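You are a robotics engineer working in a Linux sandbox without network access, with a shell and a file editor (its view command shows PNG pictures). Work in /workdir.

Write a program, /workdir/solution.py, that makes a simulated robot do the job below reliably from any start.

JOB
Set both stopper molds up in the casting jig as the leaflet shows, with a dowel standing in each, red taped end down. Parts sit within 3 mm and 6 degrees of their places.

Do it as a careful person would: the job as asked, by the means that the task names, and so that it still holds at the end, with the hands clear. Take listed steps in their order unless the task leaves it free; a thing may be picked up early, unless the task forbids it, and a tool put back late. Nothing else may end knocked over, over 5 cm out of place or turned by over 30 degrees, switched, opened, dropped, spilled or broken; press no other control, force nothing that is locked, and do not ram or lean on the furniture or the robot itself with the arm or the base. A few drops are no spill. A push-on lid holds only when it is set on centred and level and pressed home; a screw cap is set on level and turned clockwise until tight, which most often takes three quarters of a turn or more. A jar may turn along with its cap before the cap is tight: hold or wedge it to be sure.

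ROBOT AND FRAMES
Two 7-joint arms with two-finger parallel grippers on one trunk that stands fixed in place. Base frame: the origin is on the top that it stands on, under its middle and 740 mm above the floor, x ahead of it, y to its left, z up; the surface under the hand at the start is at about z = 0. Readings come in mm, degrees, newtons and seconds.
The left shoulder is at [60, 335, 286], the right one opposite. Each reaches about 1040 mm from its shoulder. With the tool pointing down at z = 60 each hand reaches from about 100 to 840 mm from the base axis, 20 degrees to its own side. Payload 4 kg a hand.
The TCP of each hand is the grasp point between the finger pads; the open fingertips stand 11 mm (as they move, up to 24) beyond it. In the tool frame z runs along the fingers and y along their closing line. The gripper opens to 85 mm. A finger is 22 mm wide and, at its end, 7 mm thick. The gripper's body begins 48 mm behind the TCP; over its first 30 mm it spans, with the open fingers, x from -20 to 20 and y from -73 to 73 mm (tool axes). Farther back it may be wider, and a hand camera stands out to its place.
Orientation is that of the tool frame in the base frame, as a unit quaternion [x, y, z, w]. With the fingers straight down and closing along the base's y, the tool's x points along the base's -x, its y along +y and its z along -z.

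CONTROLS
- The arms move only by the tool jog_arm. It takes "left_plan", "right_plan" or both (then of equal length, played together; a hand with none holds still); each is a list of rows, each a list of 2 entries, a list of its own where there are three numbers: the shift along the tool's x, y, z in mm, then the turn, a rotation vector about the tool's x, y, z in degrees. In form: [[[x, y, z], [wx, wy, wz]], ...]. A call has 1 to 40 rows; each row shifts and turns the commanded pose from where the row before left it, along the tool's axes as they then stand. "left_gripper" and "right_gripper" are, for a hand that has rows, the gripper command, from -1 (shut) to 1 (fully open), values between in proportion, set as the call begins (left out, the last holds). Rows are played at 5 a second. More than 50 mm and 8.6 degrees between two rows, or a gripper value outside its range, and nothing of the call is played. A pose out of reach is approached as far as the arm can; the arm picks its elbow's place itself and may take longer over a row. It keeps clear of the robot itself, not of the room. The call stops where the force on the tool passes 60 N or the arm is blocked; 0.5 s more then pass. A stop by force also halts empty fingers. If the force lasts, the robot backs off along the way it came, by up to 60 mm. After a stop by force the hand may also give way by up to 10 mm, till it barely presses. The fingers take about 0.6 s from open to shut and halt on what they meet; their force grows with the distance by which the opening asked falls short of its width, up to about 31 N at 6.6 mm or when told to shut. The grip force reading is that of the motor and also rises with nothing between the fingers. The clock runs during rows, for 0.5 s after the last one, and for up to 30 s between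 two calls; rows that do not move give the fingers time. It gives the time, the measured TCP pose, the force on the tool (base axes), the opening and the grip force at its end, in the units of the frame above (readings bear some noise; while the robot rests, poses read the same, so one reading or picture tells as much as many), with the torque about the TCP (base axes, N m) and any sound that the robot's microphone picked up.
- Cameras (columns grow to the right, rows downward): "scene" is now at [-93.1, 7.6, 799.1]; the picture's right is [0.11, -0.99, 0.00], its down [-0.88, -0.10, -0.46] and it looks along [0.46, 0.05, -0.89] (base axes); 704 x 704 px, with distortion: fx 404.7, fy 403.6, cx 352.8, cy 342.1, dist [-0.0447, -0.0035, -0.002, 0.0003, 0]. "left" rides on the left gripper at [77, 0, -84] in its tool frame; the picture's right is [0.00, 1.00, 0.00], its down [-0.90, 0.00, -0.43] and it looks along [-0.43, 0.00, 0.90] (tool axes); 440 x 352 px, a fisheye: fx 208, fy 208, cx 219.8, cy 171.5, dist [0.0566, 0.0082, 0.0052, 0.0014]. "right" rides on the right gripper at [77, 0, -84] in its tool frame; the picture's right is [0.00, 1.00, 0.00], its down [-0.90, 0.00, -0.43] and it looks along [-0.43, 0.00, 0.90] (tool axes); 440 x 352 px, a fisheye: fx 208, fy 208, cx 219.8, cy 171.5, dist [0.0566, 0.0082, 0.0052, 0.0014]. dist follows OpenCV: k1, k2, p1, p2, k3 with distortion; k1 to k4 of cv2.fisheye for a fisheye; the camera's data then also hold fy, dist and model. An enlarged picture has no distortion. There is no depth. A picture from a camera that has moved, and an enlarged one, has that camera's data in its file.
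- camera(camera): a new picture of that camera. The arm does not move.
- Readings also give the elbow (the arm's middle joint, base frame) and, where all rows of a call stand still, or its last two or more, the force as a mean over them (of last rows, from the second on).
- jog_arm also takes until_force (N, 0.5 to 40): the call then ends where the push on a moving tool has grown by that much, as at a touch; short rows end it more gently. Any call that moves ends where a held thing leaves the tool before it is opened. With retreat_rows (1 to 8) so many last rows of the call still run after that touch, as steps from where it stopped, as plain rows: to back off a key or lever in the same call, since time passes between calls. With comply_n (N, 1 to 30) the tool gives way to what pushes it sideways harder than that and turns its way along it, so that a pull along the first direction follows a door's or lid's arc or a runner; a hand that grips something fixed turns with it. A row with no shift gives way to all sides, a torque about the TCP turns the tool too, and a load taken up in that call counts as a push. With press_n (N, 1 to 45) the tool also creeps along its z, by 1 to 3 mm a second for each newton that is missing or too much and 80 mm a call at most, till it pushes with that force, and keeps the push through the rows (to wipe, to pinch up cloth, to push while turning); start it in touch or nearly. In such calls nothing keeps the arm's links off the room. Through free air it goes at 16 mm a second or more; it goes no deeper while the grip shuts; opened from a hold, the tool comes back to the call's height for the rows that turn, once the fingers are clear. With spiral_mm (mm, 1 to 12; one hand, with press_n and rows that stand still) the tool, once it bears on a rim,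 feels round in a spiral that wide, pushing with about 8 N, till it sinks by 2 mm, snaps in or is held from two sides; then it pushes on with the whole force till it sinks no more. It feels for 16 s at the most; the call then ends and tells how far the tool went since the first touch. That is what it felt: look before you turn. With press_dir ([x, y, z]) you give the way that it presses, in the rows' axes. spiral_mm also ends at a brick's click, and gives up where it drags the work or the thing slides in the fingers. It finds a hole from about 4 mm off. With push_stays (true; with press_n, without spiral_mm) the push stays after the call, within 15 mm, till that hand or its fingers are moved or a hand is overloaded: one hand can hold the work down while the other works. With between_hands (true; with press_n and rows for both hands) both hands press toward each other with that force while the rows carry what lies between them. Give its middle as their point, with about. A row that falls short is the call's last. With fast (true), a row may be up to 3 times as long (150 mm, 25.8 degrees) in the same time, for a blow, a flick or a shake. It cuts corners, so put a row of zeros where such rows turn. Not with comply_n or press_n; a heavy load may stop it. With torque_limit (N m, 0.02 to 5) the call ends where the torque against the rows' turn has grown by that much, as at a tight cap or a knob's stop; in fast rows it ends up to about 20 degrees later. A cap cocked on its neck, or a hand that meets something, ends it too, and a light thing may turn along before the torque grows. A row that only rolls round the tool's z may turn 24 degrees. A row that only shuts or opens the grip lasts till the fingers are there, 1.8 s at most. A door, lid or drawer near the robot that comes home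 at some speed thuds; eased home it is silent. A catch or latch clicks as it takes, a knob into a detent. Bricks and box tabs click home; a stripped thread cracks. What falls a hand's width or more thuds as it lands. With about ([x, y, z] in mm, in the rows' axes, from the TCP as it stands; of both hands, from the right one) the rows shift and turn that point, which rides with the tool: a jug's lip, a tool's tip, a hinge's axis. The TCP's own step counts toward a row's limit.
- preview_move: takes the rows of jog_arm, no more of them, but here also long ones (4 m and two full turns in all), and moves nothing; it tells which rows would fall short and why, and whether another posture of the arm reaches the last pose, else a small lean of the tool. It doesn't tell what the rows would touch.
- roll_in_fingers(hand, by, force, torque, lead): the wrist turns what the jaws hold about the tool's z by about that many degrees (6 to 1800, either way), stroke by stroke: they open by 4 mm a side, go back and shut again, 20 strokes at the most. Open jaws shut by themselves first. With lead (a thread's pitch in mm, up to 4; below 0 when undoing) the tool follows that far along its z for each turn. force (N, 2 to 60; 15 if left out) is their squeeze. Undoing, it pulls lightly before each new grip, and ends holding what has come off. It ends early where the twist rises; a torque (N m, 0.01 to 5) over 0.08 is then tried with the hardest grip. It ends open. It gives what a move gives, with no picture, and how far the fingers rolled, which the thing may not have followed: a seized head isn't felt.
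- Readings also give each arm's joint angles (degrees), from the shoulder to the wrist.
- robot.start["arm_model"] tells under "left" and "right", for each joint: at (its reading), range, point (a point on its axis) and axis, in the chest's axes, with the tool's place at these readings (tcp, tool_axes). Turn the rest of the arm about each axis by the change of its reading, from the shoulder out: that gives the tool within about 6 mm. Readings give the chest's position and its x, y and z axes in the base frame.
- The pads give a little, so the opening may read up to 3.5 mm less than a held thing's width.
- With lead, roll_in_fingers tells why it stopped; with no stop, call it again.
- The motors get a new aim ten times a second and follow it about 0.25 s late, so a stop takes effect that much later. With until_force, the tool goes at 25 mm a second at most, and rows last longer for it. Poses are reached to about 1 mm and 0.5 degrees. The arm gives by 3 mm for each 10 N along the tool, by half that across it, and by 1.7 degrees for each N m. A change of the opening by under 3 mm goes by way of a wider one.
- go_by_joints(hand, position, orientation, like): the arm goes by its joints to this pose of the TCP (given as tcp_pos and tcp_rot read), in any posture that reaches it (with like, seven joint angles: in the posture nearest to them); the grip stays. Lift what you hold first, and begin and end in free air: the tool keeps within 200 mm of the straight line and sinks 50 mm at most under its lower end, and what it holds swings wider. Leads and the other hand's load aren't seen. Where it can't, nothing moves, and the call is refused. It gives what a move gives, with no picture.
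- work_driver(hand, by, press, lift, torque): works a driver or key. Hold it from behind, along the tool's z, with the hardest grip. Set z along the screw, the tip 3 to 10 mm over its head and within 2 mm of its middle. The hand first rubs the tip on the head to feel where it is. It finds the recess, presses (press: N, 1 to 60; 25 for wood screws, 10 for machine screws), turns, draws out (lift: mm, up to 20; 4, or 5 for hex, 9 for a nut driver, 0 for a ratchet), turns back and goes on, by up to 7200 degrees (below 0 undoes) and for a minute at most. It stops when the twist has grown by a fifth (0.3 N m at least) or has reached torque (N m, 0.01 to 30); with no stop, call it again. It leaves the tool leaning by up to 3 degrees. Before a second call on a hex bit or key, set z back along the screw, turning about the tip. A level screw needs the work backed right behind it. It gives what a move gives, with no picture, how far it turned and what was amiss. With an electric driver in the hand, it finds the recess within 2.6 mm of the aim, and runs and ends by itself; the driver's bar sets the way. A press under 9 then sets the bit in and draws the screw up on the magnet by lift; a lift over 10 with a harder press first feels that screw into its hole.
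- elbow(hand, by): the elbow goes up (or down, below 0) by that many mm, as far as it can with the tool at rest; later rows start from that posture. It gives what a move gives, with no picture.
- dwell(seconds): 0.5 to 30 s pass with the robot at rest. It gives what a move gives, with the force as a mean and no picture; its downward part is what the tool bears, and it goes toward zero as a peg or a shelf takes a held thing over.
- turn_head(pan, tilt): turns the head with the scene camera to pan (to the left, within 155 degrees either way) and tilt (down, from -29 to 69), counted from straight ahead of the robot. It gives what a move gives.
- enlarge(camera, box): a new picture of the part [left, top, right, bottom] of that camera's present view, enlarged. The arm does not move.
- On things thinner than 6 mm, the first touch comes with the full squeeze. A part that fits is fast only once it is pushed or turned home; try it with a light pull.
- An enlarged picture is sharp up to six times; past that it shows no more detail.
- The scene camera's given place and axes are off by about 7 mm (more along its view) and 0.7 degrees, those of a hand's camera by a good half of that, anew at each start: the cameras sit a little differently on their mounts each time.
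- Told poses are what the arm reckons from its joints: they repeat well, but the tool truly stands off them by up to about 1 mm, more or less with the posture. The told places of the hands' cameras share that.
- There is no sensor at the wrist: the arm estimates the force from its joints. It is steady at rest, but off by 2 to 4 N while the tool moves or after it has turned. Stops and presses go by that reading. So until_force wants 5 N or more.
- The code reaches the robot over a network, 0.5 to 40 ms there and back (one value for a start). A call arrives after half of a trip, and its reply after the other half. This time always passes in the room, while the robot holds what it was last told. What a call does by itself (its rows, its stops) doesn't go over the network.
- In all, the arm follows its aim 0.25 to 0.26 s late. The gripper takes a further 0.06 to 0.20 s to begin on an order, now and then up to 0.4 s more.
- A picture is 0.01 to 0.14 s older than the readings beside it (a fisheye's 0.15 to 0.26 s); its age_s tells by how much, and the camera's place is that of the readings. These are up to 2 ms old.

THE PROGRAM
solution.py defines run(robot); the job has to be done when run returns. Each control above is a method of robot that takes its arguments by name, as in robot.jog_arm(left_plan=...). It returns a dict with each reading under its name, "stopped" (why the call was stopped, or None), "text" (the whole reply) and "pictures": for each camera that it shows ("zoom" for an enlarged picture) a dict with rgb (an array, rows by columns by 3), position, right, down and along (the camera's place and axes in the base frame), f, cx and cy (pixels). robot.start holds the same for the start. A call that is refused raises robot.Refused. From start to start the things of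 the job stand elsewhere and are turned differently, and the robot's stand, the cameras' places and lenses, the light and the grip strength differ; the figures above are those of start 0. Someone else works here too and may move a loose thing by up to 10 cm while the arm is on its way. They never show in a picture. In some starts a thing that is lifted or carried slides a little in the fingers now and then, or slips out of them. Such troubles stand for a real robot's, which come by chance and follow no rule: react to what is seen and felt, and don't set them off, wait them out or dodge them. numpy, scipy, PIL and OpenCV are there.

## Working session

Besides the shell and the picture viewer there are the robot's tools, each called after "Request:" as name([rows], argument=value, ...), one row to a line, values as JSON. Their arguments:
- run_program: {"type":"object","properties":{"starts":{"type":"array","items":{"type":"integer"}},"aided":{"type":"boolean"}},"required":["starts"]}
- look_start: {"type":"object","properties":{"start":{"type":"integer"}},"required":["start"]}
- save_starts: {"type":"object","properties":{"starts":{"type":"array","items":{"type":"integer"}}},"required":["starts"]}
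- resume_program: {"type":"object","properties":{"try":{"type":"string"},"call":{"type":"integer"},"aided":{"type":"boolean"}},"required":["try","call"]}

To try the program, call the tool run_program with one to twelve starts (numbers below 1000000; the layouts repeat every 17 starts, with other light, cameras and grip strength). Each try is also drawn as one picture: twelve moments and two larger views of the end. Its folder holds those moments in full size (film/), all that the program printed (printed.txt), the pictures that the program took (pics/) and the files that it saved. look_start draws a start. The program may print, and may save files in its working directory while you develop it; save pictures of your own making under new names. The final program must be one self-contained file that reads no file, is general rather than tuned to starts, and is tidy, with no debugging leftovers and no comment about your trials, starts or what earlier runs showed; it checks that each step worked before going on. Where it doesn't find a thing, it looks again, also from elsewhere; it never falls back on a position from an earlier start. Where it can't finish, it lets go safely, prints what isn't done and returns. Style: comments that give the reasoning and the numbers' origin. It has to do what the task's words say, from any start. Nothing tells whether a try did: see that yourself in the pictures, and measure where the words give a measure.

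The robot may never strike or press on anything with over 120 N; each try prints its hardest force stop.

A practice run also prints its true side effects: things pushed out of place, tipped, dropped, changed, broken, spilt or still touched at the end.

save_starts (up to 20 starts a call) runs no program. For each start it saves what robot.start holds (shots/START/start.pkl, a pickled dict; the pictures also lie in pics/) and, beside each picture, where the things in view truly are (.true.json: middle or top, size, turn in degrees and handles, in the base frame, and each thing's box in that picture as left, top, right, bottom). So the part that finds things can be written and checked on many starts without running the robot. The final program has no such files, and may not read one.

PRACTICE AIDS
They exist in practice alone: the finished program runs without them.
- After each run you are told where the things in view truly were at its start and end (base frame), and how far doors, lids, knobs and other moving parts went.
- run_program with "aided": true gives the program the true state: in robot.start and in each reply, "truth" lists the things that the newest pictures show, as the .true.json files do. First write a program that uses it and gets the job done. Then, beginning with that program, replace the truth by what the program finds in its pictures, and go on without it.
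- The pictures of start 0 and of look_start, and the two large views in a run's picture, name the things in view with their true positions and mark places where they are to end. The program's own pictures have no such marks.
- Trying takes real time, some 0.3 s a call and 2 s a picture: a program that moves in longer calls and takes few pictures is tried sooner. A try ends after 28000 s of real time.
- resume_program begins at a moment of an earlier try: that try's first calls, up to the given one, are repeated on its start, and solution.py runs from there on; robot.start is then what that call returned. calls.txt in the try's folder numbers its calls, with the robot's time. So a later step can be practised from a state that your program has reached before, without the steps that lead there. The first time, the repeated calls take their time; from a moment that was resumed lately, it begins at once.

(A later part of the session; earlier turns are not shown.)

```bash
cd /workdir && cat src/65_plan.py src/70_eyes.py
```

```text
# ---------------------------------------------------------------------------
# The leaflet's steps, and how to take hold of a part for one of them.
# ---------------------------------------------------------------------------

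@dataclass(eq=False)
class Step:
    name: str
    shape: Shape
    place: np.ndarray   # the part's pose in the jig's frame, whose y points away from the robot
    entry: float        # how far above its place it meets what it has to fit into
    clear: float        # and how far above it is clear of all its neighbours
    snug: float = 0.0   # how far it is then pushed back, to leave the next part all the play


def leaflet_steps():
    depth, mold_top = JIG_TOP - JIG_FLOOR, JIG_FLOOR + HALF_TOP
    bar, floor = JIG_FLOOR + SHOULDER, JIG_FLOOR + HALF_FLOOR

    def both(name, shape, x, place, entry, clear=0, snug=0):
        return [Step(f"{side} {name}", shape, shift(s * x) @ place, entry, max(entry, clear), snug)
                for s, side in zip(SIDES, ("left", "right"))]

    return [*both("rear mold half", HALF, MOLD_X, shift(0, 10.7, JIG_FLOOR) @ turn(z=180), depth, snug=1.8),
            *both("front mold half", HALF, MOLD_X, shift(0, -10.6, JIG_FLOOR), depth, HALF_TOP),
            Step("collar", COLLAR, shift(z=JIG_TOP), mold_top - JIG_TOP, mold_top - JIG_TOP),
            *both("upright", UPRIGHT, UPRIGHT_X, shift(z=JIG_FLOOR), depth),
            Step("bridge bar", BAR, shift(z=bar), TENON_TOP - SHOULDER, TENON_TOP - SHOULDER),
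            *both("dowel", DOWEL, MOLD_X, shift(z=floor), bar + BAR_HEIGHT - floor)]


STEPS = leaflet_steps()

# Where the pads may bear on each part: a point between them, the axis along which they close,
# and a cost.  The first is the natural one; the others serve for a part that has fallen over.
GRIPS = {
    COLLAR: [((x, 0, 10), 1, abs(x) / 10) for x in (0, -25, 25)] + [((0, y, 10), 2, 4) for y in (-15, 15)],
    HALF: [((0, -3, 34), 0, 0), ((0, 2, 30), 0, 2)] + [((s * 19, 0, 34), 1, 4) for s in SIDES],
    BAR: [((x, 0, 10), axis, abs(x) / 10) for axis in (1, 2) for x in (0, -25, 25, -70, 70)],
    UPRIGHT: [((0, 0, z), axis, (78 - z) / 12 + (axis == 0) / 2) for axis in (1, 0) for z in (78, 50)],
    DOWEL: [((0, 0, 140), 1, 0), ((0, 0, 162), 1, 2)],
}
RELEASE = 10.0      # by how much the fingers open to let a part go


@dataclass(eq=False)
class Grasp:
    tool: np.ndarray    # the tool's pose in the part's frame
    width: float
    cost: float


@functools.lru_cache(maxsize=None)
def grasps(shape):
    """All ways to hold the shape: round each grip in steps of 15 degrees, deeper or less, or aside."""
    found = []
    for point, axis, cost in GRIPS[shape]:
        width = shape.size[axis]
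        closing = (turn(z=90), np.eye(4), turn(x=90))[axis]
        # On a plate 20 mm thick the fingertips stay 3 mm short of its underside.
        deepest = 7 if shape in (COLLAR, BAR) else 13
        for angle, less, aside, flip in itertools.product(range(0, 360, 15), (0, 4, 9.8), (0, -4, 4), (0, 180)):
            tool = (shift(*point) @ closing @ turn(y=angle)
                    @ shift(aside, 0, deepest - less - fingertip(width)) @ turn(z=flip))
            found += [Grasp(roll @ tool, width, cost + less / 4 + abs(aside) / 6)
                      for roll in (shape.symmetries[:6] if shape is DOWEL else [np.eye(4)])]
    return found


@dataclass
class Plan:
    arm: Arm
    part: Thing
    grasp: Grasp
    opening: float
    lift: np.ndarray    # the shift that takes the part up
    goal: np.ndarray    # the part's pose in the end
    cost: float

    @property
    def ends(self):
        return self.part.pose @ self.grasp.tool, self.goal @ self.grasp.tool


def lean(T):
    """The tool's angle from straight down."""
    return np.degrees(np.arccos(np.clip(-T[2, 2], -1, 1)))


def stretch(arm, point):
    """How far the point is from the arm's most comfortable reach."""
    return abs(norm((point - arm.linkage.shoulder)[:2]) - 420)


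def ways_to_right(part):
    """Lists of attitudes in which to set a part down so that it is handier than now, the best list first."""
    shape = part.shape
    yield shape.rests[:1]
    if shape in (COLLAR, BAR):
        # Held by its faces, a plate cannot be laid flat; let go at 40 degrees, it settles flat.
        tipped = [turn(x=s * 40) @ shape.rests[0] for s in SIDES]
        yield [shift(z=-carry(T, shape.points)[:, 2].min()) @ T for T in tipped]
    # What stands on its head has to be laid on its side first.
    uprightness = max((part.pose @ s)[2, 2] for s in shape.symmetries)
    yield [rest for rest in shape.rests if rest[2, 2] > max(uprightness - 0.5, -0.5)]


def above_table(T, grasp):
    """Whether the fingertips stay 2 mm above the table; to get round a dowel they have to go lower."""
    return carry(T, hand(round(grasp.width)).points)[:, 2].min() > (0.5 if grasp.width < 10 else 2)


class Planner:
    """Chooses part, arm and grasp: as upright as can be, and with room round the hand at both ends."""

    LOOK, HIGH = 70.0, 140.0    # how far back from the grasp the hand takes its close and its wide look

    def __init__(self, table):
        self.table = table
        self.failures = []      # (arm, tool pose) at either end of each plan that went wrong

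    def pick_up(self, arm, part, grasp):
        """(cost, opening, lift) of taking the part so, or None."""
        table, T, shut = self.table, part.pose @ grasp.tool, hand(round(grasp.width))
        way_in = [T @ shift(z=-back) for back in (0, 25, self.LOOK)]
        if not (above_table(T, grasp) and table.reaches(arm, *way_in)):
            return None
        choices = []
        for slack in (10, 5):
            opening = round(grasp.width + 2 * slack)
            cloud = hand(opening).cloud
            room = table.room(cloud, way_in, part)
            if room > 2.5 and min(clearance(carry(W, cloud), [part]) for W in way_in[:2]) > 3:
                choices.append((0.4 * max(0, 14 - room) + 0.2 * (10 - slack), opening))
            if room > 14:
                break
        if choices:
            held = np.r_[shut.cloud, carry(inverse(grasp.tool), part.shape.cloud)]
            # It may touch a neighbour where it stands, but has to come no nearer on the way up.
            least = min(3, table.room(held, [T], part)) - 1.5
            for way in (np.array([0, 0, 1.0]), -T[:3, 2]):
                way_up = [shift(*way * far) @ T for far in (12, 25, 40, 55)]
                if way[2] > 0.3 and table.reaches(arm, way_up[-1]) and table.room(held, way_up, part) > least:
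                    return (*min(choices), 40 * way)
        return None

    def put_down(self, arm, part, grasp, goal, clear):
        """The cost of bringing the part to its goal in that grasp, or None."""
        T, shut = goal @ grasp.tool, hand(round(grasp.width))
        way_in, way_out = [shift(z=clear + 25) @ T, shift(z=clear / 2) @ T, T], [T, T @ shift(z=-self.LOOK)]
        if not (above_table(T, grasp) and self.table.reaches(arm, *way_in, *way_out)):
            return None
        room = self.table.room(shut.cloud, way_in, part)
        if room > 1.5:
            room = min(room, self.table.room(hand(round(grasp.width + RELEASE)).cloud, way_out, part))
        return 0.2 * max(0, 8 - room) if room > 1.5 else None

    def free_places(self, part, rests):
        """Poses on bare table near the part, away from the arms' bases, from which it is easy to take."""
        table, found = self.table, []
        handroom = np.vstack([arc(r, z) for r in (15, 35, 55) for z in (10, 40, 80, 130)] + [arc(90, 160)])
        for spot in sorted(corners(range(170, 540, 40), range(-380, 430, 40), [0]), key=lambda s: norm(s - part.middle)):
            if (min(norm((spot - base.middle)[:2]) for base in table.bases.values()) > 220
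                    and all(norm(spot - other) > 90 for other, _ in found) and table.room(handroom, [shift(*spot)], part) > 10):
                poses = [shift(*spot) @ turn(z=yaw) @ rest for rest in rests for yaw in range(0, 360, 45)]
                found += [(spot, T) for T in poses if table.room(part.shape.cloud, [T], part) > 15]
                if len(found) >= 20 * len(rests):
                    break
        return [T for _, T in found]

    def plan(self, part, goals, clear, favourite):
        """The cheapest plan that brings the part to one of the goals, or None."""
        options = []
        for grasp in grasps(part.shape):
            there = part.pose @ grasp.tool
            for goal in goals if lean(there) < 92 and above_table(there, grasp) else ():
                ends = there, goal @ grasp.tool
                # The square shares a quarter turn evenly between both ends.
                awkward = grasp.cost + sum(lean(T) / 20 + (lean(T) / 30) ** 2 for T in ends)
                for arm in self.table.arms if lean(ends[1]) < 92 else ():
                    far = sum(stretch(arm, T[:3, 3]) for T in ends) / 250
                    options.append((awkward + far + 0.5 * (arm is not favourite), arm, grasp, goal))
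        best, pick_ups = None, {}
        for cost, arm, grasp, goal in sorted(options, key=lambda option: option[0]):
            # The slow checks only add to a cost; a little more is not worth going through all options.
            if best and best.cost <= cost + 1.5:
                break
            if (arm, grasp) not in pick_ups:
                pick_ups[arm, grasp] = self.pick_up(arm, part, grasp)
            last = pick_ups[arm, grasp] and self.put_down(arm, part, grasp, goal, clear)
            if last is not None:
                first, opening, lift = pick_ups[arm, grasp]
                plan = Plan(arm, part, grasp, opening, lift, goal, cost + first + last)
                plan.cost += sum(a is arm and np.less(apart(T, end), (30, 40)).all()
                                 for a, T in self.failures for end in plan.ends)
                if not best or plan.cost < best.cost:
                    best = plan
        return best

    def routes(self, arm, goal, load):
        """Ways up, across and down to the goal that keep clear of all things, the best first.

        load is what the hand holds, in the tool frame.
        """
        cloud = hand(round(arm.gap if load else max(arm.gap, arm.opening))).cloud
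        if load:
            cloud = np.r_[cloud, carry(load.pose, load.shape.cloud)]
        ends = arm.aim, goal

        def clear(poses, room, margin):
            # Where the way begins or ends in a narrow place, the margin builds up from there.
            limits = [(end[:3, 3], room(end) - 1.5) for end in ends]
            return all(room(T) >= min(margin, *[r + 0.1 * norm((T[:3, 3] - p)[:2]) for p, r in limits])
                       for T in between([arm.aim] + poses))

        def from_things(T):
            return min(self.table.room(cloud, [T]), carry(T, cloud)[:, 2].min())

        def from_strays(T):
            return clearance(carry(T, cloud), strays)

        # Someone may have moved a loose part by 10 cm since it was seen.
        strays = [Thing(Shape("", None, [post(100 + norm(t.shape.size[:2]) / 2, (0, t.points[:, 2].max()))], []),
                        shift(*t.middle[:2])) for t in self.table.loose + self.table.lost if t.shape is not DOWEL]
        for margin, wary in ((22, True), (22, False), (8, False)):
            for rise, raised in itertools.product((0, 15, 30, 50, 75, 110, 150, 200, 260), ((1, 1), (0, 1), (1, 0))):
                height = max(T[2, 3] for T in ends) + rise
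                begin, end = (shift(z=up * (height - T[2, 3])) @ T for T, up in zip(ends, raised))
                route = [begin] + arm.swing(begin, end) + [goal]
                if (self.table.reaches(arm, *route[1 - raised[0]:-1])
                        and (not wary or clear(route, from_strays, 8)) and clear(route, from_things, margin)):
                    yield route


# ---------------------------------------------------------------------------
# Looking: what the cameras add to what is known.
# ---------------------------------------------------------------------------

def laid_flat(thing):
    """The thing exactly as it would rest on the table, or None if it is over 3 mm or degrees off that."""
    shape, T = thing.shape, thing.pose
    if shape is DOWEL:
        T = T @ turn(z=heading(T[2, :2]))
    for rest in (rest @ s for rest in shape.rests for s in shape.symmetries):
        level = shift(*thing.middle[:2]) @ turn(z=heading((T @ inverse(rest))[:3, 0])) @ rest
        if abs((carry(level, shape.middle) - thing.middle)[2]) < 3 and apart(level, T)[1] < 3:
            return Thing(shape, level)
    return None


def check(views, thing, others, reach=10):
    """Fits a loose thing anew.  The table, if it lies on it, tells more of its height than a picture."""
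    flat = laid_flat(thing)
    seen = refine(views, flat or thing, others, LYING_FLAT if flat else ANYHOW, reach)
    if thing.shape is DOWEL and abs(thing.pose[2, 2]) < 0.95:
        # The fingers have half a millimetre to spare over the table, and have to close level.
        seen.thing.pose = seen.thing.pose @ turn(z=heading(seen.thing.pose[2, :2]))
        seen.thing = laid_flat(seen.thing) or seen.thing
    return seen


def right_way_round(views, sighting, others):
    """Tries the turns of a part that are easily mistaken for each other."""
    rival = best_of([sighting] + [check(views, t, others, 6) for t in look_alikes(sighting.thing)])
    return rival if rival.merit > 1.1 * sighting.merit and rival.thing.points[:, 2].min() > -3 else sighting


class Eyes:
    def __init__(self, robot, table):
        self.table = table
        self.head = Camera(robot, "scene", table.arms)

    def kit_box(self):
        """Where in the head's picture the kit is laid out.  It is kept, so that pictures can be compared."""
        return self.head.box(corners((50, 620), span(1080), [0]), 8)

    # ----- Things that rest on the table -----

    def find(self, view, shape, wanted):
        """Up to so many things of that shape that are not yet known, each borne out by a closer picture."""
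        found = []
        rests = shape.rests if shape in GRIPS else shape.rests[:1]
        doubt = 4 if shape is LEAFLET else 1
        for poses in guess(view, shape, rests, self.table.things())[:wanted + 2] if wanted > 0 else ():
            if norm(poses[0].middle[:2]) > 1050:
                continue
            others = self.table.things() + found
            close = [view.camera.frame(poses[0].points, margin=20)]
            best = best_of(refine(close, t, others, np.multiply(LYING_FLAT, doubt), 10 * doubt) for t in poses)
            if best.likely and best.evidence > 30:
                if shape in GRIPS:
                    best = right_way_round(close, check(close, best.thing, others, 4), others)
                # Parts that are not yet known may hide some of a fixture's outline.
                if (best.sure or shape not in GRIPS and best.quality > 0.7) and self.table.has_room_for(best.thing):
                    found.append(best.thing)
            log('  candidate', best)
            if len(found) == wanted:
                break
        return found

    def see_jig(self, camera):
        """A sighting of the jig by which to calibrate the camera, or None."""
        jig = self.table.jig
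        view, others = camera.frame(jig.points, margin=45), [t for t in self.table.fixed if t.shape is TRUNK]
        for poses in guess(view, JIG, JIG.rests[:1], others)[:1]:
            seen = refine([view], poses[0], others, (5, 5, 6, 0.4, 0.4, 3), 14)
            seen = refine([view], seen.thing, others, (2, 2, 4, 0.3, 0.3, 1), 5)
            log('jig', seen)
            if seen.likely and seen.evidence > 100:
                return view.told, carry(inverse(view.pose) @ aligned(seen.thing, jig), JIG.points)
        return None

    def find_parts(self, view):
        """Looks for all the parts that are missing, in the rack and on the table."""
        table = self.table
        for hole in RACK_HOLES if table.rack else ():
            dowel = Thing(DOWEL, table.rack.pose @ hole)
            if (table.missing(DOWEL) > 0 and not any(near(dowel, t, 15, 181) for t in table.loose)
                    and shows_most(view, dowel, table.things())):
                close = [view.camera.frame(dowel.points, margin=15)]
                seen = refine(close, dowel, table.things(), (2, 2, 1, 1.5, 1.5, 0.1), 8)
                seen = right_way_round(close, seen, table.things())
                log('  rack', seen)
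                if seen.likely and seen.quality > 0.7:
                    table.add(seen.thing)
        for shape in GRIPS:
            for part in self.find(view, shape, table.missing(shape)):
                table.add(part)

    def review(self, view, parts):
        """Checks on those of the loose parts that the picture should show, and looks for the missing."""
        table, doubtful = self.table, []
        for part in parts:
            others = table.things(part)
            if shows_most(view, part, others):
                seen = check([view], part, others)
                if not seen.sure:
                    seen = check([view.camera.frame(part.points, margin=15)], part, others)
                # Shifted along its length, a long part keeps most of its outline, but not its filling.
                if not (seen.likely and seen.filled > 0.88 and near(seen.thing, part, 8, 8)):
                    log('  doubtful', part, seen)
                    doubtful.append(part)
        for part in doubtful:
            table.lose(part)
        self.find_parts(view)

    def review_placed(self, view):
        """A part in the jig is much hidden by its neighbours; it counts as gone only if its colour is."""
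        for part in list(self.table.placed.values()):
            others = self.table.things(part)
            if shows_most(view, part, others, 0.3):
                close = [view.camera.frame(part.points, margin=15)]
                seen = refine(close, part, others, (1, 1, 1, 1.5, 1.5, 1), 5)
                log('  placed', seen, mismatch(seen.thing, part))
                if seen.filled < 0.5 or seen.quality < 0.35:
                    self.table.lose(part)

    def look_at(self, arm, part):
        """A close look from the hand at a part that lies about."""
        views, others = [arm.camera.frame(part.points, margin=12)], self.table.things(part)
        return right_way_round(views, check(views, part, others), others)

    def traces(self, view, shape, earlier=None):
        """The spots where a shape's colour shows unexplained; with an earlier view, those that changed since."""
        evidence = colour_evidence(view, shape.colour, self.table.things())
        mask = evidence > 0.5
        if earlier:
            # Grain, once blurred, stays below a third of this.
            changed = norm(cv2.GaussianBlur(view.rgb - earlier.rgb, (0, 0), 1), axis=2) > 15
            mask = (evidence > 0.6 * DOUBTFUL) & changed
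        mask = ndimage.binary_opening(mask, np.ones((2, 2)))
        return [view.at_height(uv, 20) for _, uv, _ in patches(view, shape, mask)]

    def find_anyhow(self, views, shape, spot):
        """Looks near the spot for a part that may lie or lean any way, in views from several sides."""
        table, others = self.table, self.table.things()
        guesses = [t for t in table.lost + [table.place(step) for step in STEPS] if t.shape is shape]
        for view in views[1:]:
            guesses += [t for poses in guess(view, shape, shape.rests, others)[:2] for t in poses]
        sightings = [check(views, t, others) for t in guesses if norm(t.middle - spot) < 200 and table.has_room_for(t)]
        for thing in guess_anyhow(views, shape, spot, others):
            thing = refine(views, thing, others, np.multiply(ANYHOW, (1, 1, 1, 3, 3, 3)), 8).thing
            sightings.append(check(views, thing, others, 5))
        if sightings:
            best = best_of(right_way_round(views, seen, others) for seen in best_three(sightings))
            best = check(views, best.thing, others, 4)
            log('  anyhow', best)
            if best.likely and best.quality > 0.65 and table.has_room_for(best.thing):
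                table.add(best.thing)

    # ----- Parts at the jig -----

    def jig_views(self, arm, part, place):
        """The hand's and the head's pictures of a part and its place, their anchors and all else."""
        table = self.table
        anchors = [table.jig] + [t for t in table.placed.values() if t.shape is BAR and part.shape is DOWEL]
        views = [camera.frame(np.r_[part.points, place.points], margin=16) for camera in (arm.camera, self.head)]
        return views, anchors, table.things(part, *anchors)

    def in_hand(self, arm, part, place):
        """Where a held part is.  It may have slid or tipped between the pads, so the fit sets out
        from poses all over that range, which lie closer together than it reaches."""
        views, anchors, others = self.jig_views(arm, part, place)
        pads = arm.tcp @ shift(z=10)

        def best_from(tips, downs):
            slides = [shift(z=-down) @ pads @ shift(x) @ turn(y=tip) @ inverse(pads)
                      for down in downs for x in (0, -8, 8) for tip in tips]
            rough = [refine(views[:1], Thing(part.shape, S @ part.pose), others + anchors, (3, 3, 3, 2, 2, 2), 7)
                     for S in slides]
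            return best_of(refine(views, s.thing, others, (2, 2, 2, 1.5, 1.5, 1.5), 4, anchors)
                           for s in best_three(rough))

        seen = best_from((0, -7, 7), (0, -8, 8, 16))
        if not (seen.sure and near(seen.thing, part, 4, 4)):
            seen = best_of([seen, best_from([s * tip for s in SIDES for tip in range(14, 70, 9)], (0, 10, 22))])
        return seen

    def in_place(self, arm, place):
        """Looks whether a part sits at that place, and takes note of it if so."""
        views, anchors, others = self.jig_views(arm, place, place)
        # Standing on the rim instead, it would show many of the same edges.
        seen = best_of(refine(views, place.moved([0, 0, z, 0, 0, 0]), others, (2, 2, 2, 2, 2, 2), 5, anchors)
                       for z in (0, 7, 14))
        log('in place?', seen, mismatch(seen.thing, place))
        if seen.likely and near(seen.thing, place, *AT_ITS_PLACE):
            self.table.add(seen.thing)
```

```bash
cd /workdir && cat src/80_job.py
```

```text
# ---------------------------------------------------------------------------
# The job.
# ---------------------------------------------------------------------------

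TOUCH = 6.0     # N: the least push that the arm's estimate tells from its own noise
SEATED = 2.5    # mm over its place: the rim of a pocket would hold a part 14 mm over it


class Job:
    def __init__(self, robot):
        self.robot, self.arms = robot, []
        self.arms += [Arm(robot, side, self.arms) for side in ("left", "right")]
        self.table = Table(self.arms)
        self.eyes = Eyes(robot, self.table)
        self.planner = Planner(self.table)
        self.arm = None             # the one arm that is out over the table
        self.load = None            # what it holds, in its tool frame
        self.width = 0.0            # and how wide that is between the pads
        self.first_views = None     # the head's pictures from before anything was touched
        self.inspected = []         # (shape, spot) where a hand has looked since the last survey

    # ----- Moving about -----

    def held(self):
        return Thing(self.load.shape, self.arm.tcp @ self.load.pose)

    def hold(self):
        return Grasp(inverse(self.load.pose), self.width, 0)

    def check_load(self):
        # The opening may read up to 3.5 mm less than the width of what is held.
        if self.load and self.arm.gap < self.width - 4.5:
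            self.table.lose(self.held())
            self.load = None
            raise Trouble("the part left the fingers")

    def move(self, poses, speed):
        """A move that is meant to meet nothing."""
        stopped = self.arm.jog(poses, speed)
        self.check_load()
        if stopped:
            raise Trouble(f"the arm was stopped ({stopped})")

    def feel(self, goal, speed=25.0):
        """A move that ends at a touch.  Gives whether it did."""
        stopped = self.arm.jog([goal], speed, until_force=TOUCH)
        self.check_load()
        return bool(stopped)

    def travel(self, goal):
        arm, speed = self.arm, 160.0 if self.load else 240.0
        arm.raise_elbow()
        routes = []
        for route in itertools.islice(self.planner.routes(arm, goal, self.load), 4):
            if arm.can_follow(route):
                return self.move(route, speed)
            routes.append(route)
        if not routes:
            raise Trouble("there is no clear way for the arm")
        # On a long way the elbow may drift until a joint is at its end, so go it piece by piece.
        for waypoint in routes[0]:
            arm.raise_elbow()
            if not arm.can_follow([waypoint]):
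                raise Trouble("the arm cannot follow its way")
            self.move([waypoint], speed)

    def park(self, arm):
        """Straight up above all that stands on the table, and from there to the rest in a known posture."""
        arm.jog([shift(z=max(arm.rest[2, 3] - arm.aim[2, 3], 0)) @ arm.aim], 150)
        if not arm.by_joints(arm.rest) and arm.jog(arm.swing(arm.aim, arm.rest)):
            raise Trouble(f"the {arm.side} arm does not get to its rest")

    def use(self, arm):
        """Takes the other arm out of the way."""
        if self.arm not in (None, arm):
            try:
                self.travel(self.arm.rest)
            except Trouble:
                self.park(self.arm)
        self.arm = arm

    def look_from(self, arm, vantage):
        """Brings an open hand there, ready for a picture.  Gives whether it could."""
        self.use(arm)
        arm.opening = OPEN
        try:
            self.travel(vantage)
        except Trouble:
            return False
        arm.settle()
        return True

    # ----- Getting to know the table -----

    def prepare(self):
        table, eyes = self.table, self.eyes
        for arm in self.arms:
            self.park(arm)
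        for pan in (0, 20, -20):
            self.robot.turn_head(pan=pan, tilt=62)
            self.arms[0].settle()
            view = eyes.head.wide()
            leaflets = eyes.find(view, LEAFLET, 3)
            table.jig = next(iter(eyes.find(view, JIG, 1)), None)
            if table.jig:
                break
        else:
            raise Impasse("the casting jig is not to be seen")
        # The jig is the same both ways round; its y is taken to point away from the robot.
        away = table.jig.pose[:3, 1] * np.sign(table.jig.pose[:3, 1] @ table.jig.middle)
        table.jig.pose = shift(*table.jig.middle[:2]) @ turn(z=heading(away) - 90)
        table.fixed += [table.jig] + leaflets
        # The first hand corrects where the head saw the jig; the second only has to agree.
        for arm, doubt in zip(self.arms, (15, 1)):
            self.calibrate(arm, doubt)
        self.use(None)
        eyes.head.calibrate(list(filter(None, [eyes.see_jig(eyes.head)])), table.jig, doubt=0)
        # Only now does the head's camera tell true places.
        table.fixed = table.things(*leaflets)
        table.fixed += eyes.find(view, LEAFLET, 3)
        for table.rack in eyes.find(eyes.head.enlarge(eyes.kit_box), RACK, 1):
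            table.fixed.append(table.rack)
        self.survey()
        self.search(list(GRIPS))

    def calibrate(self, arm, doubt):
        """Views of the jig with the hand turned three ways tell its camera's error from the head's."""
        jig, sightings = self.table.jig, []
        for along, yaw in ((-50, 170), (0, 90), (50, 10), (0, 50), (0, 130)):
            # At this height the fingers pass over everything but the leaflets.
            over_jig = carry(jig.pose, [along * arm.outward, -15, 215])
            if self.look_from(arm, pointing_down(*over_jig, yaw * arm.outward)):
                sightings += filter(None, [self.eyes.see_jig(arm.camera)])
            for three in itertools.combinations(sightings, 3):
                found, misfit = arm.camera.calibrate(three, jig, doubt)
                if misfit < 1.2:
                    jig.pose = found
                    return
                arm.camera.correction = np.eye(4)
        raise Impasse(f"the {arm.side} hand's views of the jig do not agree")

    def survey(self):
        """Takes stock with the head's camera; a hand looks closer where that leaves a part missing."""
        table, eyes = self.table, self.eyes
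        self.use(None)
        views = [eyes.head.enlarge(eyes.kit_box), eyes.head.wide()]
        eyes.review_placed(views[0])
        eyes.review(views[0], table.loose)
        eyes.find_parts(views[1])
        table.clutter = Clutter(views[1], table.things())
        pairs = list(zip(views, self.first_views or [None, None]))
        self.first_views, self.inspected = self.first_views or views, []
        for shape in (shape for shape in GRIPS if table.missing(shape) > 0):
            last_seen = [t.middle * [1, 1, 0] for t in table.lost if t.shape is shape]
            spots = [spot for view, earlier in pairs for spot in eyes.traces(view, shape, earlier)]
            spots.sort(key=lambda spot: norm(np.array(last_seen or [table.jig.middle]) - spot, axis=1).min())
            for spot in spots[:5] + last_seen:
                self.inspect(shape, spot)
        table.lost.clear()

    def search(self, shapes):
        """Goes over the table with the hands' cameras, first where the trunk hides it from the head."""
        for spot in corners((90, 480, 290), (140, -140, -430, 430), [0]):
            missing = [shape for shape in shapes if self.table.missing(shape) > 0]
            if missing and any(self.look_from(*vantage) for vantage in itertools.islice(self.vantages(spot), 3)):
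                view = self.arm.camera.wide(arc(220, 0, *spot[:2]))
                self.eyes.find_parts(view)
                for shape in missing:
                    for trace in self.eyes.traces(view, shape)[:2]:
                        self.inspect(shape, trace)

    def vantages(self, spot):
        """(arm, pose) from which a hand's camera looks down at the spot, from its different sides."""
        arms = sorted(self.arms, key=lambda arm: stretch(arm, spot) + 200 * (arm is not self.arm))
        for arm, out, yaw in itertools.product(arms, (10, 90), (135, 45, 180, 90, 0, -135, -90, -45)):
            T = pointing_down(*spot[:2], 235, yaw * arm.outward) @ shift(x=out)
            sight = np.linspace((T @ HAND_CAMERA)[:3, 3], spot + [0, 0, 60], 60)[:45]
            if (self.table.reaches(arm, T) and self.table.room(hand(OPEN).cloud, [T]) > 15
                    and clearance(sight, self.table.fixed) > 0):
                yield arm, T

    def inspect(self, shape, spot):
        """Looks for a missing part round the spot: with the head, and from two sides with a hand."""
        if self.table.missing(shape) <= 0 or any(s is shape and norm(p - spot) < 50 for s, p in self.inspected):
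            return
        self.inspected.append((shape, spot))
        self.use(None)
        region = np.r_[arc(60 + shape.size.max() / 2, 0, *spot[:2]), arc(60, 130, *spot[:2])]
        views = [self.eyes.head.frame(region)]
        for arm, T in self.vantages(spot):
            new_side = all(norm((T @ HAND_CAMERA - view.pose)[:3, 3]) > 110 for view in views)
            if len(views) < 3 and new_side and self.look_from(arm, T):
                views.append(arm.camera.frame(region))
        if len(views) > 1:
            self.eyes.find_anyhow(views, shape, spot)

    # ----- Handling one part -----

    def pick(self, plan):
        """Takes the part up.  Someone may move things meanwhile, so it looks three times on the way."""
        arm, part, table = plan.arm, plan.part, self.table

        def grasp_pose(back=0.0):
            return part.pose @ plan.grasp.tool @ shift(z=-back)

        def still_there(mm, degrees):
            arm.settle()
            seen = self.eyes.look_at(arm, part)
            there = seen.likely and near(seen.thing, part, mm, degrees)
            if there:
                part.pose = aligned(seen.thing, part)
            return there

        def reach_in():
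            # Round a dowel that lies, the fingertips may brush the table at the very end.
            self.feel(grasp_pose())
            return apart(grasp_pose(), arm.tcp)[0] < 4

        def close_on_it():
            if apart(grasp_pose(), arm.tcp)[0] > 1.5:
                self.feel(grasp_pose(), 10)
            arm.grip(0)
            return plan.grasp.width - 4.5 < arm.gap < plan.grasp.width + 2

        self.use(arm)
        arm.opening = plan.opening
        looks = [grasp_pose(back) for back in (Planner.HIGH, 105) if table.reaches(arm, grasp_pose(back))]
        before = grasp_pose(Planner.LOOK)
        self.travel(next((T for T in looks if table.room(hand(plan.opening).cloud, [T], part) > 5), before))
        arm.settle()
        view = arm.camera.wide(arc(200, 0, *part.middle[:2]))
        self.eyes.review(view, [t for t in table.loose if norm(t.middle - part.middle) < 220])
        way = part in table.loose and self.planner.pick_up(arm, part, plan.grasp)
        if not way:
            raise Trouble("things are not where they were")
        _, arm.opening, lift = way
        self.move([before], 100)
        if not (still_there(8, 8) and reach_in() and still_there(4, 5) and close_on_it()):
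            table.lose(part)
            arm.grip(way[1])
            self.move([before], 60)
            raise Trouble("the part is not where the hand expected it")
        table.loose.remove(part)
        self.load, self.width = Thing(part.shape, inverse(arm.tcp) @ part.pose), plan.grasp.width
        self.move([shift(*lift) @ arm.aim], 40)

    def release(self):
        """Opens the fingers a little, and draws them back along their length."""
        self.table.lose(self.held())
        self.load = None
        self.arm.grip(self.width + RELEASE)
        self.move([self.arm.aim @ shift(z=-Planner.LOOK)], 50)

    def tool_for(self, place, height):
        """The tool's pose for the held part to be so high over the place."""
        return shift(z=height) @ place.pose @ inverse(self.load.pose)

    def height_over(self, place):
        return self.held().middle[2] - place.middle[2]

    def measure_load(self, place):
        """Looks how the part lies in the hand.  Gives by how much that differs from what was thought."""
        self.arm.settle()
        self.check_load()
        before = self.held()
        seen = self.eyes.in_hand(self.arm, before, place)
        if not seen.likely:
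            raise Trouble("the part is not to be made out in the fingers")
        self.load.pose = inverse(self.arm.tcp) @ seen.thing.pose
        log('hold changed', difference(self.load.pose @ inverse(before.pose) @ self.arm.tcp, np.eye(4)))
        return norm(seen.thing.points - before.points, axis=1).max()

    def steer(self, place):
        """Brings the held part over its place.  The arm sticks and slips by about half a millimetre,
        but its readings tell where it really is."""
        for _ in range(6):
            error = difference(place.pose, self.held().pose)
            if np.abs(error[:2]).max() < 0.3:
                break
            self.feel(shift(*0.7 * error[:2]) @ self.arm.aim, 10)
        log('steered', _, error)

    def lower(self, place, height, speed):
        """Lowers the held part to that height over its place.  Gives whether it touched on the way."""
        touched = self.feel(shift(z=height - self.height_over(place)) @ self.arm.aim, speed)
        log('lowered', height, touched, difference(place.pose, self.held().pose), self.arm.read('joint angles').round())
        return touched

    def work_in(self, place):
        """Feels round for the opening with a part that has caught on an edge."""
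        arm = self.arm
        arm.jog([arm.aim], press_n=10, spiral_mm=2.5, press_dir=(-arm.aim[2, :3]).tolist())
        arm.aim = arm.tcp
        self.check_load()
        log('spiral', difference(place.pose, self.held().pose))
        self.lower(place, -4, 10)

    def insert(self, step, place):
        """Brings the held part down into its place, and lets go once it sits on the floor there."""
        arm, table = self.arm, self.table
        # High enough for a part that has slid down by 20 mm, or tipped by 8 degrees, on the way.
        hover = step.clear + 25 + 0.07 * step.shape.size[0]
        for _ in range(5):
            self.travel(self.tool_for(place, hover))
            slid = self.measure_load(place)
            if table.room(hand(round(self.width)).cloud, [self.tool_for(place, 0)]) < -0.5:
                raise Trouble("the part has slid so that the fingers would be in the way")
            if slid > 8 or self.feel(self.tool_for(place, step.clear + 5)) or self.measure_load(place) > 3:
                continue
            self.steer(place)
            if step.clear > step.entry and not self.lower(place, step.entry + 3, 15):
                self.steer(place)
            self.lower(place, -4, 10 if step.entry < 50 else 20)
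            if self.height_over(place) > SEATED:
                self.measure_load(place)
                error = difference(place.pose, self.held().pose)
                if self.height_over(place) > SEATED and norm(error[:2]) < 3.5 and norm(error[3:5]) < 8:
                    self.work_in(place)
            if self.height_over(place) < SEATED:
                if step.snug:
                    self.feel(shift(*step.snug * table.jig.pose[:2, 1], 0.5) @ arm.aim, 5)
                self.release()
                arm.settle()
                return self.eyes.in_place(arm, place)
            self.move([shift(z=step.clear + 10 - self.height_over(place)) @ arm.aim], 40)
        raise Trouble("the part does not go in")

    def set_down(self, goal):
        """Puts the held part on the table; by touch alone, if it cannot be made out."""
        place = Thing(self.load.shape, goal)
        self.travel(self.tool_for(place, 40))
        try:
            self.measure_load(place)
        except Trouble:
            if not self.load:
                raise
        self.feel(self.tool_for(place, 10))
        self.lower(place, -15, 10)
        self.release()

    def put_aside(self):
        """Empties the hand: on bare table if it can, else on whatever lies below it."""
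        part, planner = self.held(), self.planner
        rests = [rest @ s for rest in part.shape.rests for s in part.shape.symmetries]
        handiest = min(rests, key=lambda rest: lean(rest @ self.hold().tool))
        as_held = shift(*-part.middle[:2], -part.points[:, 2].min()) @ part.pose
        goals = [goal for rest in (handiest, as_held) for goal in planner.free_places(part, [rest])
                 if planner.put_down(self.arm, part, self.hold(), goal, 15) is not None]
        for goal in goals[::3][:4]:
            with contextlib.suppress(Trouble):
                if self.load:
                    self.set_down(goal)
        if self.load:
            self.feel(shift(z=-self.held().points[:, 2].min() - 5) @ self.arm.aim)
            self.release()

    # ----- The steps -----

    def choose(self, step):
        """(plan, direct): one that brings a part straight to its place, or else one that sets it
        down more handily; or None."""
        table, planner, shape = self.table, self.planner, step.shape
        parts = [t for t in table.loose if t.shape is shape]
        goals = [table.place(step).pose @ s for s in shape.symmetries]
        plans = list(filter(None, (planner.plan(part, goals, step.clear, self.arm) for part in parts)))
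        if plans:
            # Beside a rear half the fingers have less room, so the awkward halves go in first.
            fair = [plan for plan in plans if plan.cost < 12 and step.snug]
            return (max(fair, key=lambda p: p.cost) if fair else min(plans, key=lambda p: p.cost)), True
        for part in parts:
            for rests in ways_to_right(part):
                plan = planner.plan(part, planner.free_places(part, rests), 15, self.arm)
                if plan:
                    return plan, False
        return None

    def attempt(self, step):
        choice = self.choose(step)
        if not choice:
            self.survey()
            self.search([step.shape])
            if step in self.table.placed:
                return
            choice = self.choose(step)
        if not choice:
            seen = any(t.shape is step.shape for t in self.table.loose)
            raise Impasse(f"no {step.shape.name} {'can be taken hold of' if seen else 'is to be seen'}")
        plan, direct = choice
        try:
            self.pick(plan)
            if direct:
                self.insert(step, Thing(step.shape, plan.goal))
            else:
                self.set_down(plan.goal)
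        except Trouble:
            self.planner.failures += [(plan.arm, end) for end in plan.ends]
            raise

    def work(self):
        """Goes through the leaflet's steps, always at the first one whose part is not seen at its place."""
        table, tries = self.table, collections.Counter()
        while table.to_do():
            step = table.to_do()[0]
            tries[step] += 1
            if tries[step] > 20:
                raise Impasse(f"the {step.name} could not be set")
            try:
                if self.load:
                    self.put_aside()
                elif not table.lost:
                    self.attempt(step)
                if table.lost or not table.to_do():
                    self.survey()
            except Trouble as trouble:
                print(f"{step.name}: {trouble}")

    def clear_hands(self):
        with contextlib.suppress(Trouble):
            if self.load:
                self.put_aside()
        with contextlib.suppress(Trouble):
            self.use(None)


def run(robot):
    job = Job(robot)
    try:
        job.prepare()
        job.work()
    except (Trouble, Impasse, robot.Refused) as reason:
        print(f"Stopping: {reason}.")
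    finally:
        job.clear_hands()
    left = [step.name for step in job.table.to_do()]
    print(f"Not done: {', '.join(left)}." if left else "All ten parts are seen at their places.")
```

```bash
cd /workdir && cat exp/log.py exp/dev.py lg.sh sub.py exp/show.py exp/like.py build.sh
```

```text
# ---- development logging (not part of the final program) ----
import time as _time, traceback as _tb, pickle as _pickle
_LOG = open('log.txt', 'w'); _CLOCK = [0.0, 0]; _TRUTH = {}
def _fmt(a):
    if isinstance(a, Thing): return f"<{a.shape.name} {_fmt(a.middle)} yaw {heading(a.pose[:3,0]):.1f} up {_fmt(a.pose[2,:3])}>"
    if isinstance(a, Sighting): return f"{_fmt(a.thing)} q{a.quality:.2f} f{a.filled:.2f} e{a.evidence:.0f}"
    if isinstance(a, Plan): T=a.part.pose@a.grasp.tool; return f"Plan({a.arm.side} {_fmt(a.part)} tcp {_fmt(T[:3,3])} lean {lean(T):.0f}/{lean(a.goal@a.grasp.tool):.0f} cam {heading(T[:3,0]):.0f}/{heading((a.goal@a.grasp.tool)[:3,0]):.0f} w {a.grasp.width:.0f} gc {a.grasp.cost:.1f} open {a.opening} cost {a.cost:.1f})"
    if isinstance(a, (Shape, Step)): return a.name
    if isinstance(a, Arm): return a.side
    if isinstance(a, View): return f"pic{a.number}"
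    if isinstance(a, Camera): return a.name
    if isinstance(a, np.ndarray) and a.shape == (4, 4): return f"T({_fmt(a[:3,3])} cam {heading(a[:3,0]):.0f} lean {lean(a):.0f})"
    if isinstance(a, np.ndarray) and a.ndim > 1: return f"arr{a.shape}"
    if isinstance(a, (np.ndarray, list, tuple)): return '[' + ' '.join(map(_fmt, a)) + ']'
    if isinstance(a, (float, np.floating)): return f"{a:.2f}".rstrip('0').rstrip('.') if abs(a) < 20 else f"{a:.1f}"
    return str(a)
def log(*a): print(f"{_CLOCK[0]:.0f}s #{_CLOCK[1]}", *map(_fmt, a), file=_LOG, flush=True)
def _trace(cls, name, args=True):
    f = getattr(cls, name, None)
    if f is None: return
    def g(self, *a, **k):
        t = _time.process_time()
        if args == 'enter': log('>', name, *a)
        try: r = f(self, *a, **k)
        except Trouble as e: log('!', name, repr(e)); raise
        if name == 'find' and a[2] == 0: return r
        if args != 'enter' or r is not None: log(name, *(a if args is True else ()), '->', r, f"({_time.process_time()-t:.1f})")
        return r
    setattr(cls, name, g)
for _n in ('find',): _trace(Eyes, _n)
for _n in ('look_at', 'in_hand'): _trace(Eyes, _n, False)
for _n in ( 'survey', 'calibrate', 'travel', 'set_down', 'attempt', 'inspect', 'search', 'put_aside', 'park'): _trace(Job, _n, 'enter')
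_trace(Job, 'choose', False)
_cal = Camera.calibrate
def _cal2(self, s, jig, doubt):
    r = _cal(self, s, jig, doubt); log('calibrated', self.name, difference(self.correction, np.eye(4)), r[0][:3, 3], heading(r[0][:3, 0]), 'misfit', r[1]); return r
Camera.calibrate = _cal2
_enl = Camera.enlarge; _JOB = []
def _enl2(self, box):
    v = _enl(self, box); v.number = _CLOCK[1]; job = _JOB[0]
    things = [(t.shape.name, t.pose) for t in job.table.things() + ([job.held()] if job.load else [])]
    _pickle.dump(dict(rgb=cv2.imencode('.png', v.rgb.astype(np.uint8))[1], f=v.f, cx=v.centre[0], cy=v.centre[1], told=v.told, correction=self.correction, grey=self.grey, name=self.name,
                      things=things, hands=[(a.gap, a.tcp) for a in job.arms]), open(f'v{v.number}.pkl', 'wb'))
    return v
Camera.enlarge = _enl2
_init = Job.__init__
def _init2(self, robot): _init(self, robot); _JOB.append(self)
Job.__init__ = _init2
class _Spy:
    def __init__(s, r): s._r = r; s.start = r.start; s.Refused = r.Refused
    def __getattr__(s, n):
        def f(**k):
            try: r = getattr(s._r, n)(**k)
            except s.Refused as e: log('REFUSED', n, str(e)[:200]); raise
            _CLOCK[0] = r.get('time_s', _CLOCK[0]); _CLOCK[1] += 1
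            with open('calls.log', 'a') as o: print(_CLOCK[1], n, {a: (len(b) if 'plan' in a else b) for a, b in k.items()}, r['text'].replace('\n', ' | '), file=o)
            if n == 'preview_move' and 'fall short' in r['text']: log('preview', r['text'][:250].replace('\n', ' '))
            if r.get('stopped') and 'until_force' not in k: log('STOPPED', r['stopped'])
            for key in r:
                if 'sound' in key or 'heard' in key: log('SOUND', r[key])
            if r.get('truth'):
                with open('truth.log', 'a') as o: print(_CLOCK[1], _CLOCK[0], [(t['name'], t['centre'], t['yaw'], t['tilt']) for t in (r['truth']['things'] if isinstance(r['truth'], dict) else r['truth']) if 'centre' in t], file=o)
            return r
        return f
_run = run
def run(robot):
    try: _run(_Spy(robot))
    except Exception: log(_tb.format_exc()); print('EXC', _tb.format_exc()[-300:])
    log('end', _time.process_time())
import glob,pickle,time,sys,json
for _f in sorted(glob.glob('/workdir/src/[0-9]*.py')): exec(compile(open(_f).read(),_f,'exec'))
sys.path.insert(0,'/workdir')
from mont import mont
np.set_printoptions(precision=2,suppress=True,linewidth=170)
class Cam:
    def __init__(s,grey=(100,100,100)): s.correction=np.eye(4);s.arms=[];s.grey=np.array(grey,float)
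def overlay(view,things,others=(),gain=1.5,up=1,col=(0,255,0)):
    im=np.ascontiguousarray(np.clip(view.rgb[...,::-1]*gain,0,255).astype(np.uint8))
    if up>1: im=cv2.resize(im,None,fx=up,fy=up,interpolation=cv2.INTER_CUBIC)
    for t in things:
        if not len(t.shape.edges):
            m=cv2.resize(view.mask([t]),im.shape[1::-1],interpolation=cv2.INTER_NEAREST);cv2.drawContours(im,cv2.findContours(m,cv2.RETR_LIST,cv2.CHAIN_APPROX_NONE)[0],-1,(0,200,255),1);continue
        P,_=visible_samples(view,t,[o for o in others if o is not t],5)
        for u in view.pixels(carry(inverse(view.pose)@t.pose,P)): cv2.circle(im,tuple((((u+.5)*up-.5)*16).round().astype(int)),10,col,-1,cv2.LINE_AA,4)
    return im
def loadpic(f):
    f=f[:-4] if f.endswith('.png') else f
    d=json.load(open(f+'.json'));d['rgb']=cv2.imread(f+'.png')[...,::-1];return d
SH={'mold half':HALF,'mold collar':COLLAR,'upright':UPRIGHT,'bridge bar':BAR,'taped dowel':DOWEL}
def truth(st):
    th=json.load(open(f'/workdir/shots/{st%17}/pics/000_scene.true.json'))['things'];out=[]
    for t in th:
        if t['name'] in SH: out.append(Thing(SH[t['name']],shift(*t['centre'][:2],t['foot_top_z'][0])@turn(z=t['yaw'])))
    d=np.mean([t.pose[:3,3] for t in out if t.shape is DOWEL],0)
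    return out+[Thing(JIG,shift(d[0]-15,d[1]+255)@turn(z=-90)),Thing(RACK,shift(d[0]+25,d[1])@turn(z=-90))]
def desc(t): return f"{t.shape.name} {t.middle.round(1)} yaw {heading(t.pose[:3,0]):.1f} up {t.pose[2,:3].round(2)}"
BYNAME={s.name:s for s in (HALF,COLLAR,UPRIGHT,BAR,DOWEL,JIG,RACK,LEAFLET,TRUNK,ARM_BASE)}
def rundir(r):
    return sorted(glob.glob(f'/workdir/runs/*_start{r}'))[-1] if '_' not in str(r) else f'/workdir/runs/{r}'
def loadv(r,n):
    d=pickle.load(open(f'{rundir(r)}/v{n}.pkl','rb'));d['rgb']=cv2.imdecode(d['rgb'],1);c=Cam(d['grey']);c.told=d['told'];c.correction=d['correction'];c.name=d['name']
    v=View(d,c);v.things=[Thing(BYNAME[n],T) for n,T in d['things']];v.hands=[Thing(hand(round(g)),T) for g,T in d["hands"]];v.robot=v.hands;return v
#!/bin/bash
# lg.sh start from to [width]: log lines of the latest run of that start between two call numbers
d=$(ls -d /workdir/runs/*_start$1 | tail -1); [[ $1 == *_* ]] && d=/workdir/runs/$1
awk -v a=$2 -v b=$3 '/^[0-9]+s #/{n=substr($2,2)+0} n>=a&&n<=b' $d/log.txt | cut -c1-${4:-200}
def sub(f,a,b):
    f='/workdir/src/'+f if '/' not in f else f
    s=open(f).read(); assert s.count(a)==1,(f,a[:60],s.count(a)); open(f,'w').write(s.replace(a,b))
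def cut(f,a,b,new):
    "replace from a up to (not including) b"
    f='/workdir/src/'+f if '/' not in f else f
    s=open(f).read(); assert s.count(a)==1,(f,a[:60],s.count(a)); i=s.index(a); j=s.index(b,i) if b else len(s); open(f,'w').write(s[:i]+new+s[j:])
# usage: show.py tile cols start:n start:n-m n ...   (suffix r = raw, no overlay; the start carries over)
exec(open('/workdir/exp/dev.py').read())
tile,cols=int(sys.argv[1]),int(sys.argv[2]);ims=[];ns=[]
for a in sys.argv[3:]:
    if ':' in a: r,a=a.split(':')
    have=sorted(int(f.split('/v')[-1][:-4]) for f in glob.glob(rundir(r)+'/v*.pkl'))
    raw=a.endswith('r');a=a.rstrip('r')
    if '-' in a: lo,hi=map(int,a.split('-'));ns+=[(r,n,raw) for n in have if lo<=n<=hi]
    else: ns.append((r,min(have,key=lambda n:abs(n-int(a))),raw))
for r,n,raw in ns:
    v=loadv(r,n);al=v.things+v.hands;im=cv2.resize(overlay(v,[] if raw else al,al,gain=1.4),(tile,tile),interpolation=cv2.INTER_AREA if tile<v.size[0] else cv2.INTER_CUBIC)
    cv2.putText(im,f'{r}:{n} {v.camera.name}',(4,16),0,.55,(0,255,255),1);ims.append(im)
while len(ims)%cols: ims.append(ims[0]*0)
cv2.imwrite('/tmp/a.png',np.vstack([np.hstack(ims[i:i+cols]) for i in range(0,len(ims),cols)]))
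# usage: like.py tile start:n:colour ...  (picture above its likeness)
exec(open('/workdir/exp/dev.py').read())
tile=int(sys.argv[1]);cols=[]
for a in sys.argv[2:]:
    r,n,c=a.split(':');v=loadv(r,n)
    im=cv2.resize(overlay(v,[],gain=1.6),(tile,tile),interpolation=cv2.INTER_AREA);cv2.putText(im,a,(4,16),0,.5,(0,255,255),1)
    l=cv2.resize(cv2.cvtColor((v.likeness(c)*255).astype(np.uint8),cv2.COLOR_GRAY2BGR),(tile,tile),interpolation=cv2.INTER_AREA)
    cols.append(np.vstack([im,l]));print(a,v.camera.grey)
cv2.imwrite('/tmp/a.png',np.hstack(cols))
#!/bin/bash
# usage: build.sh [extra files...]
cd /workdir; cat src/[0-9]*.py "$@" > solution.py; python -c "import ast;ast.parse(open('solution.py').read())"
```

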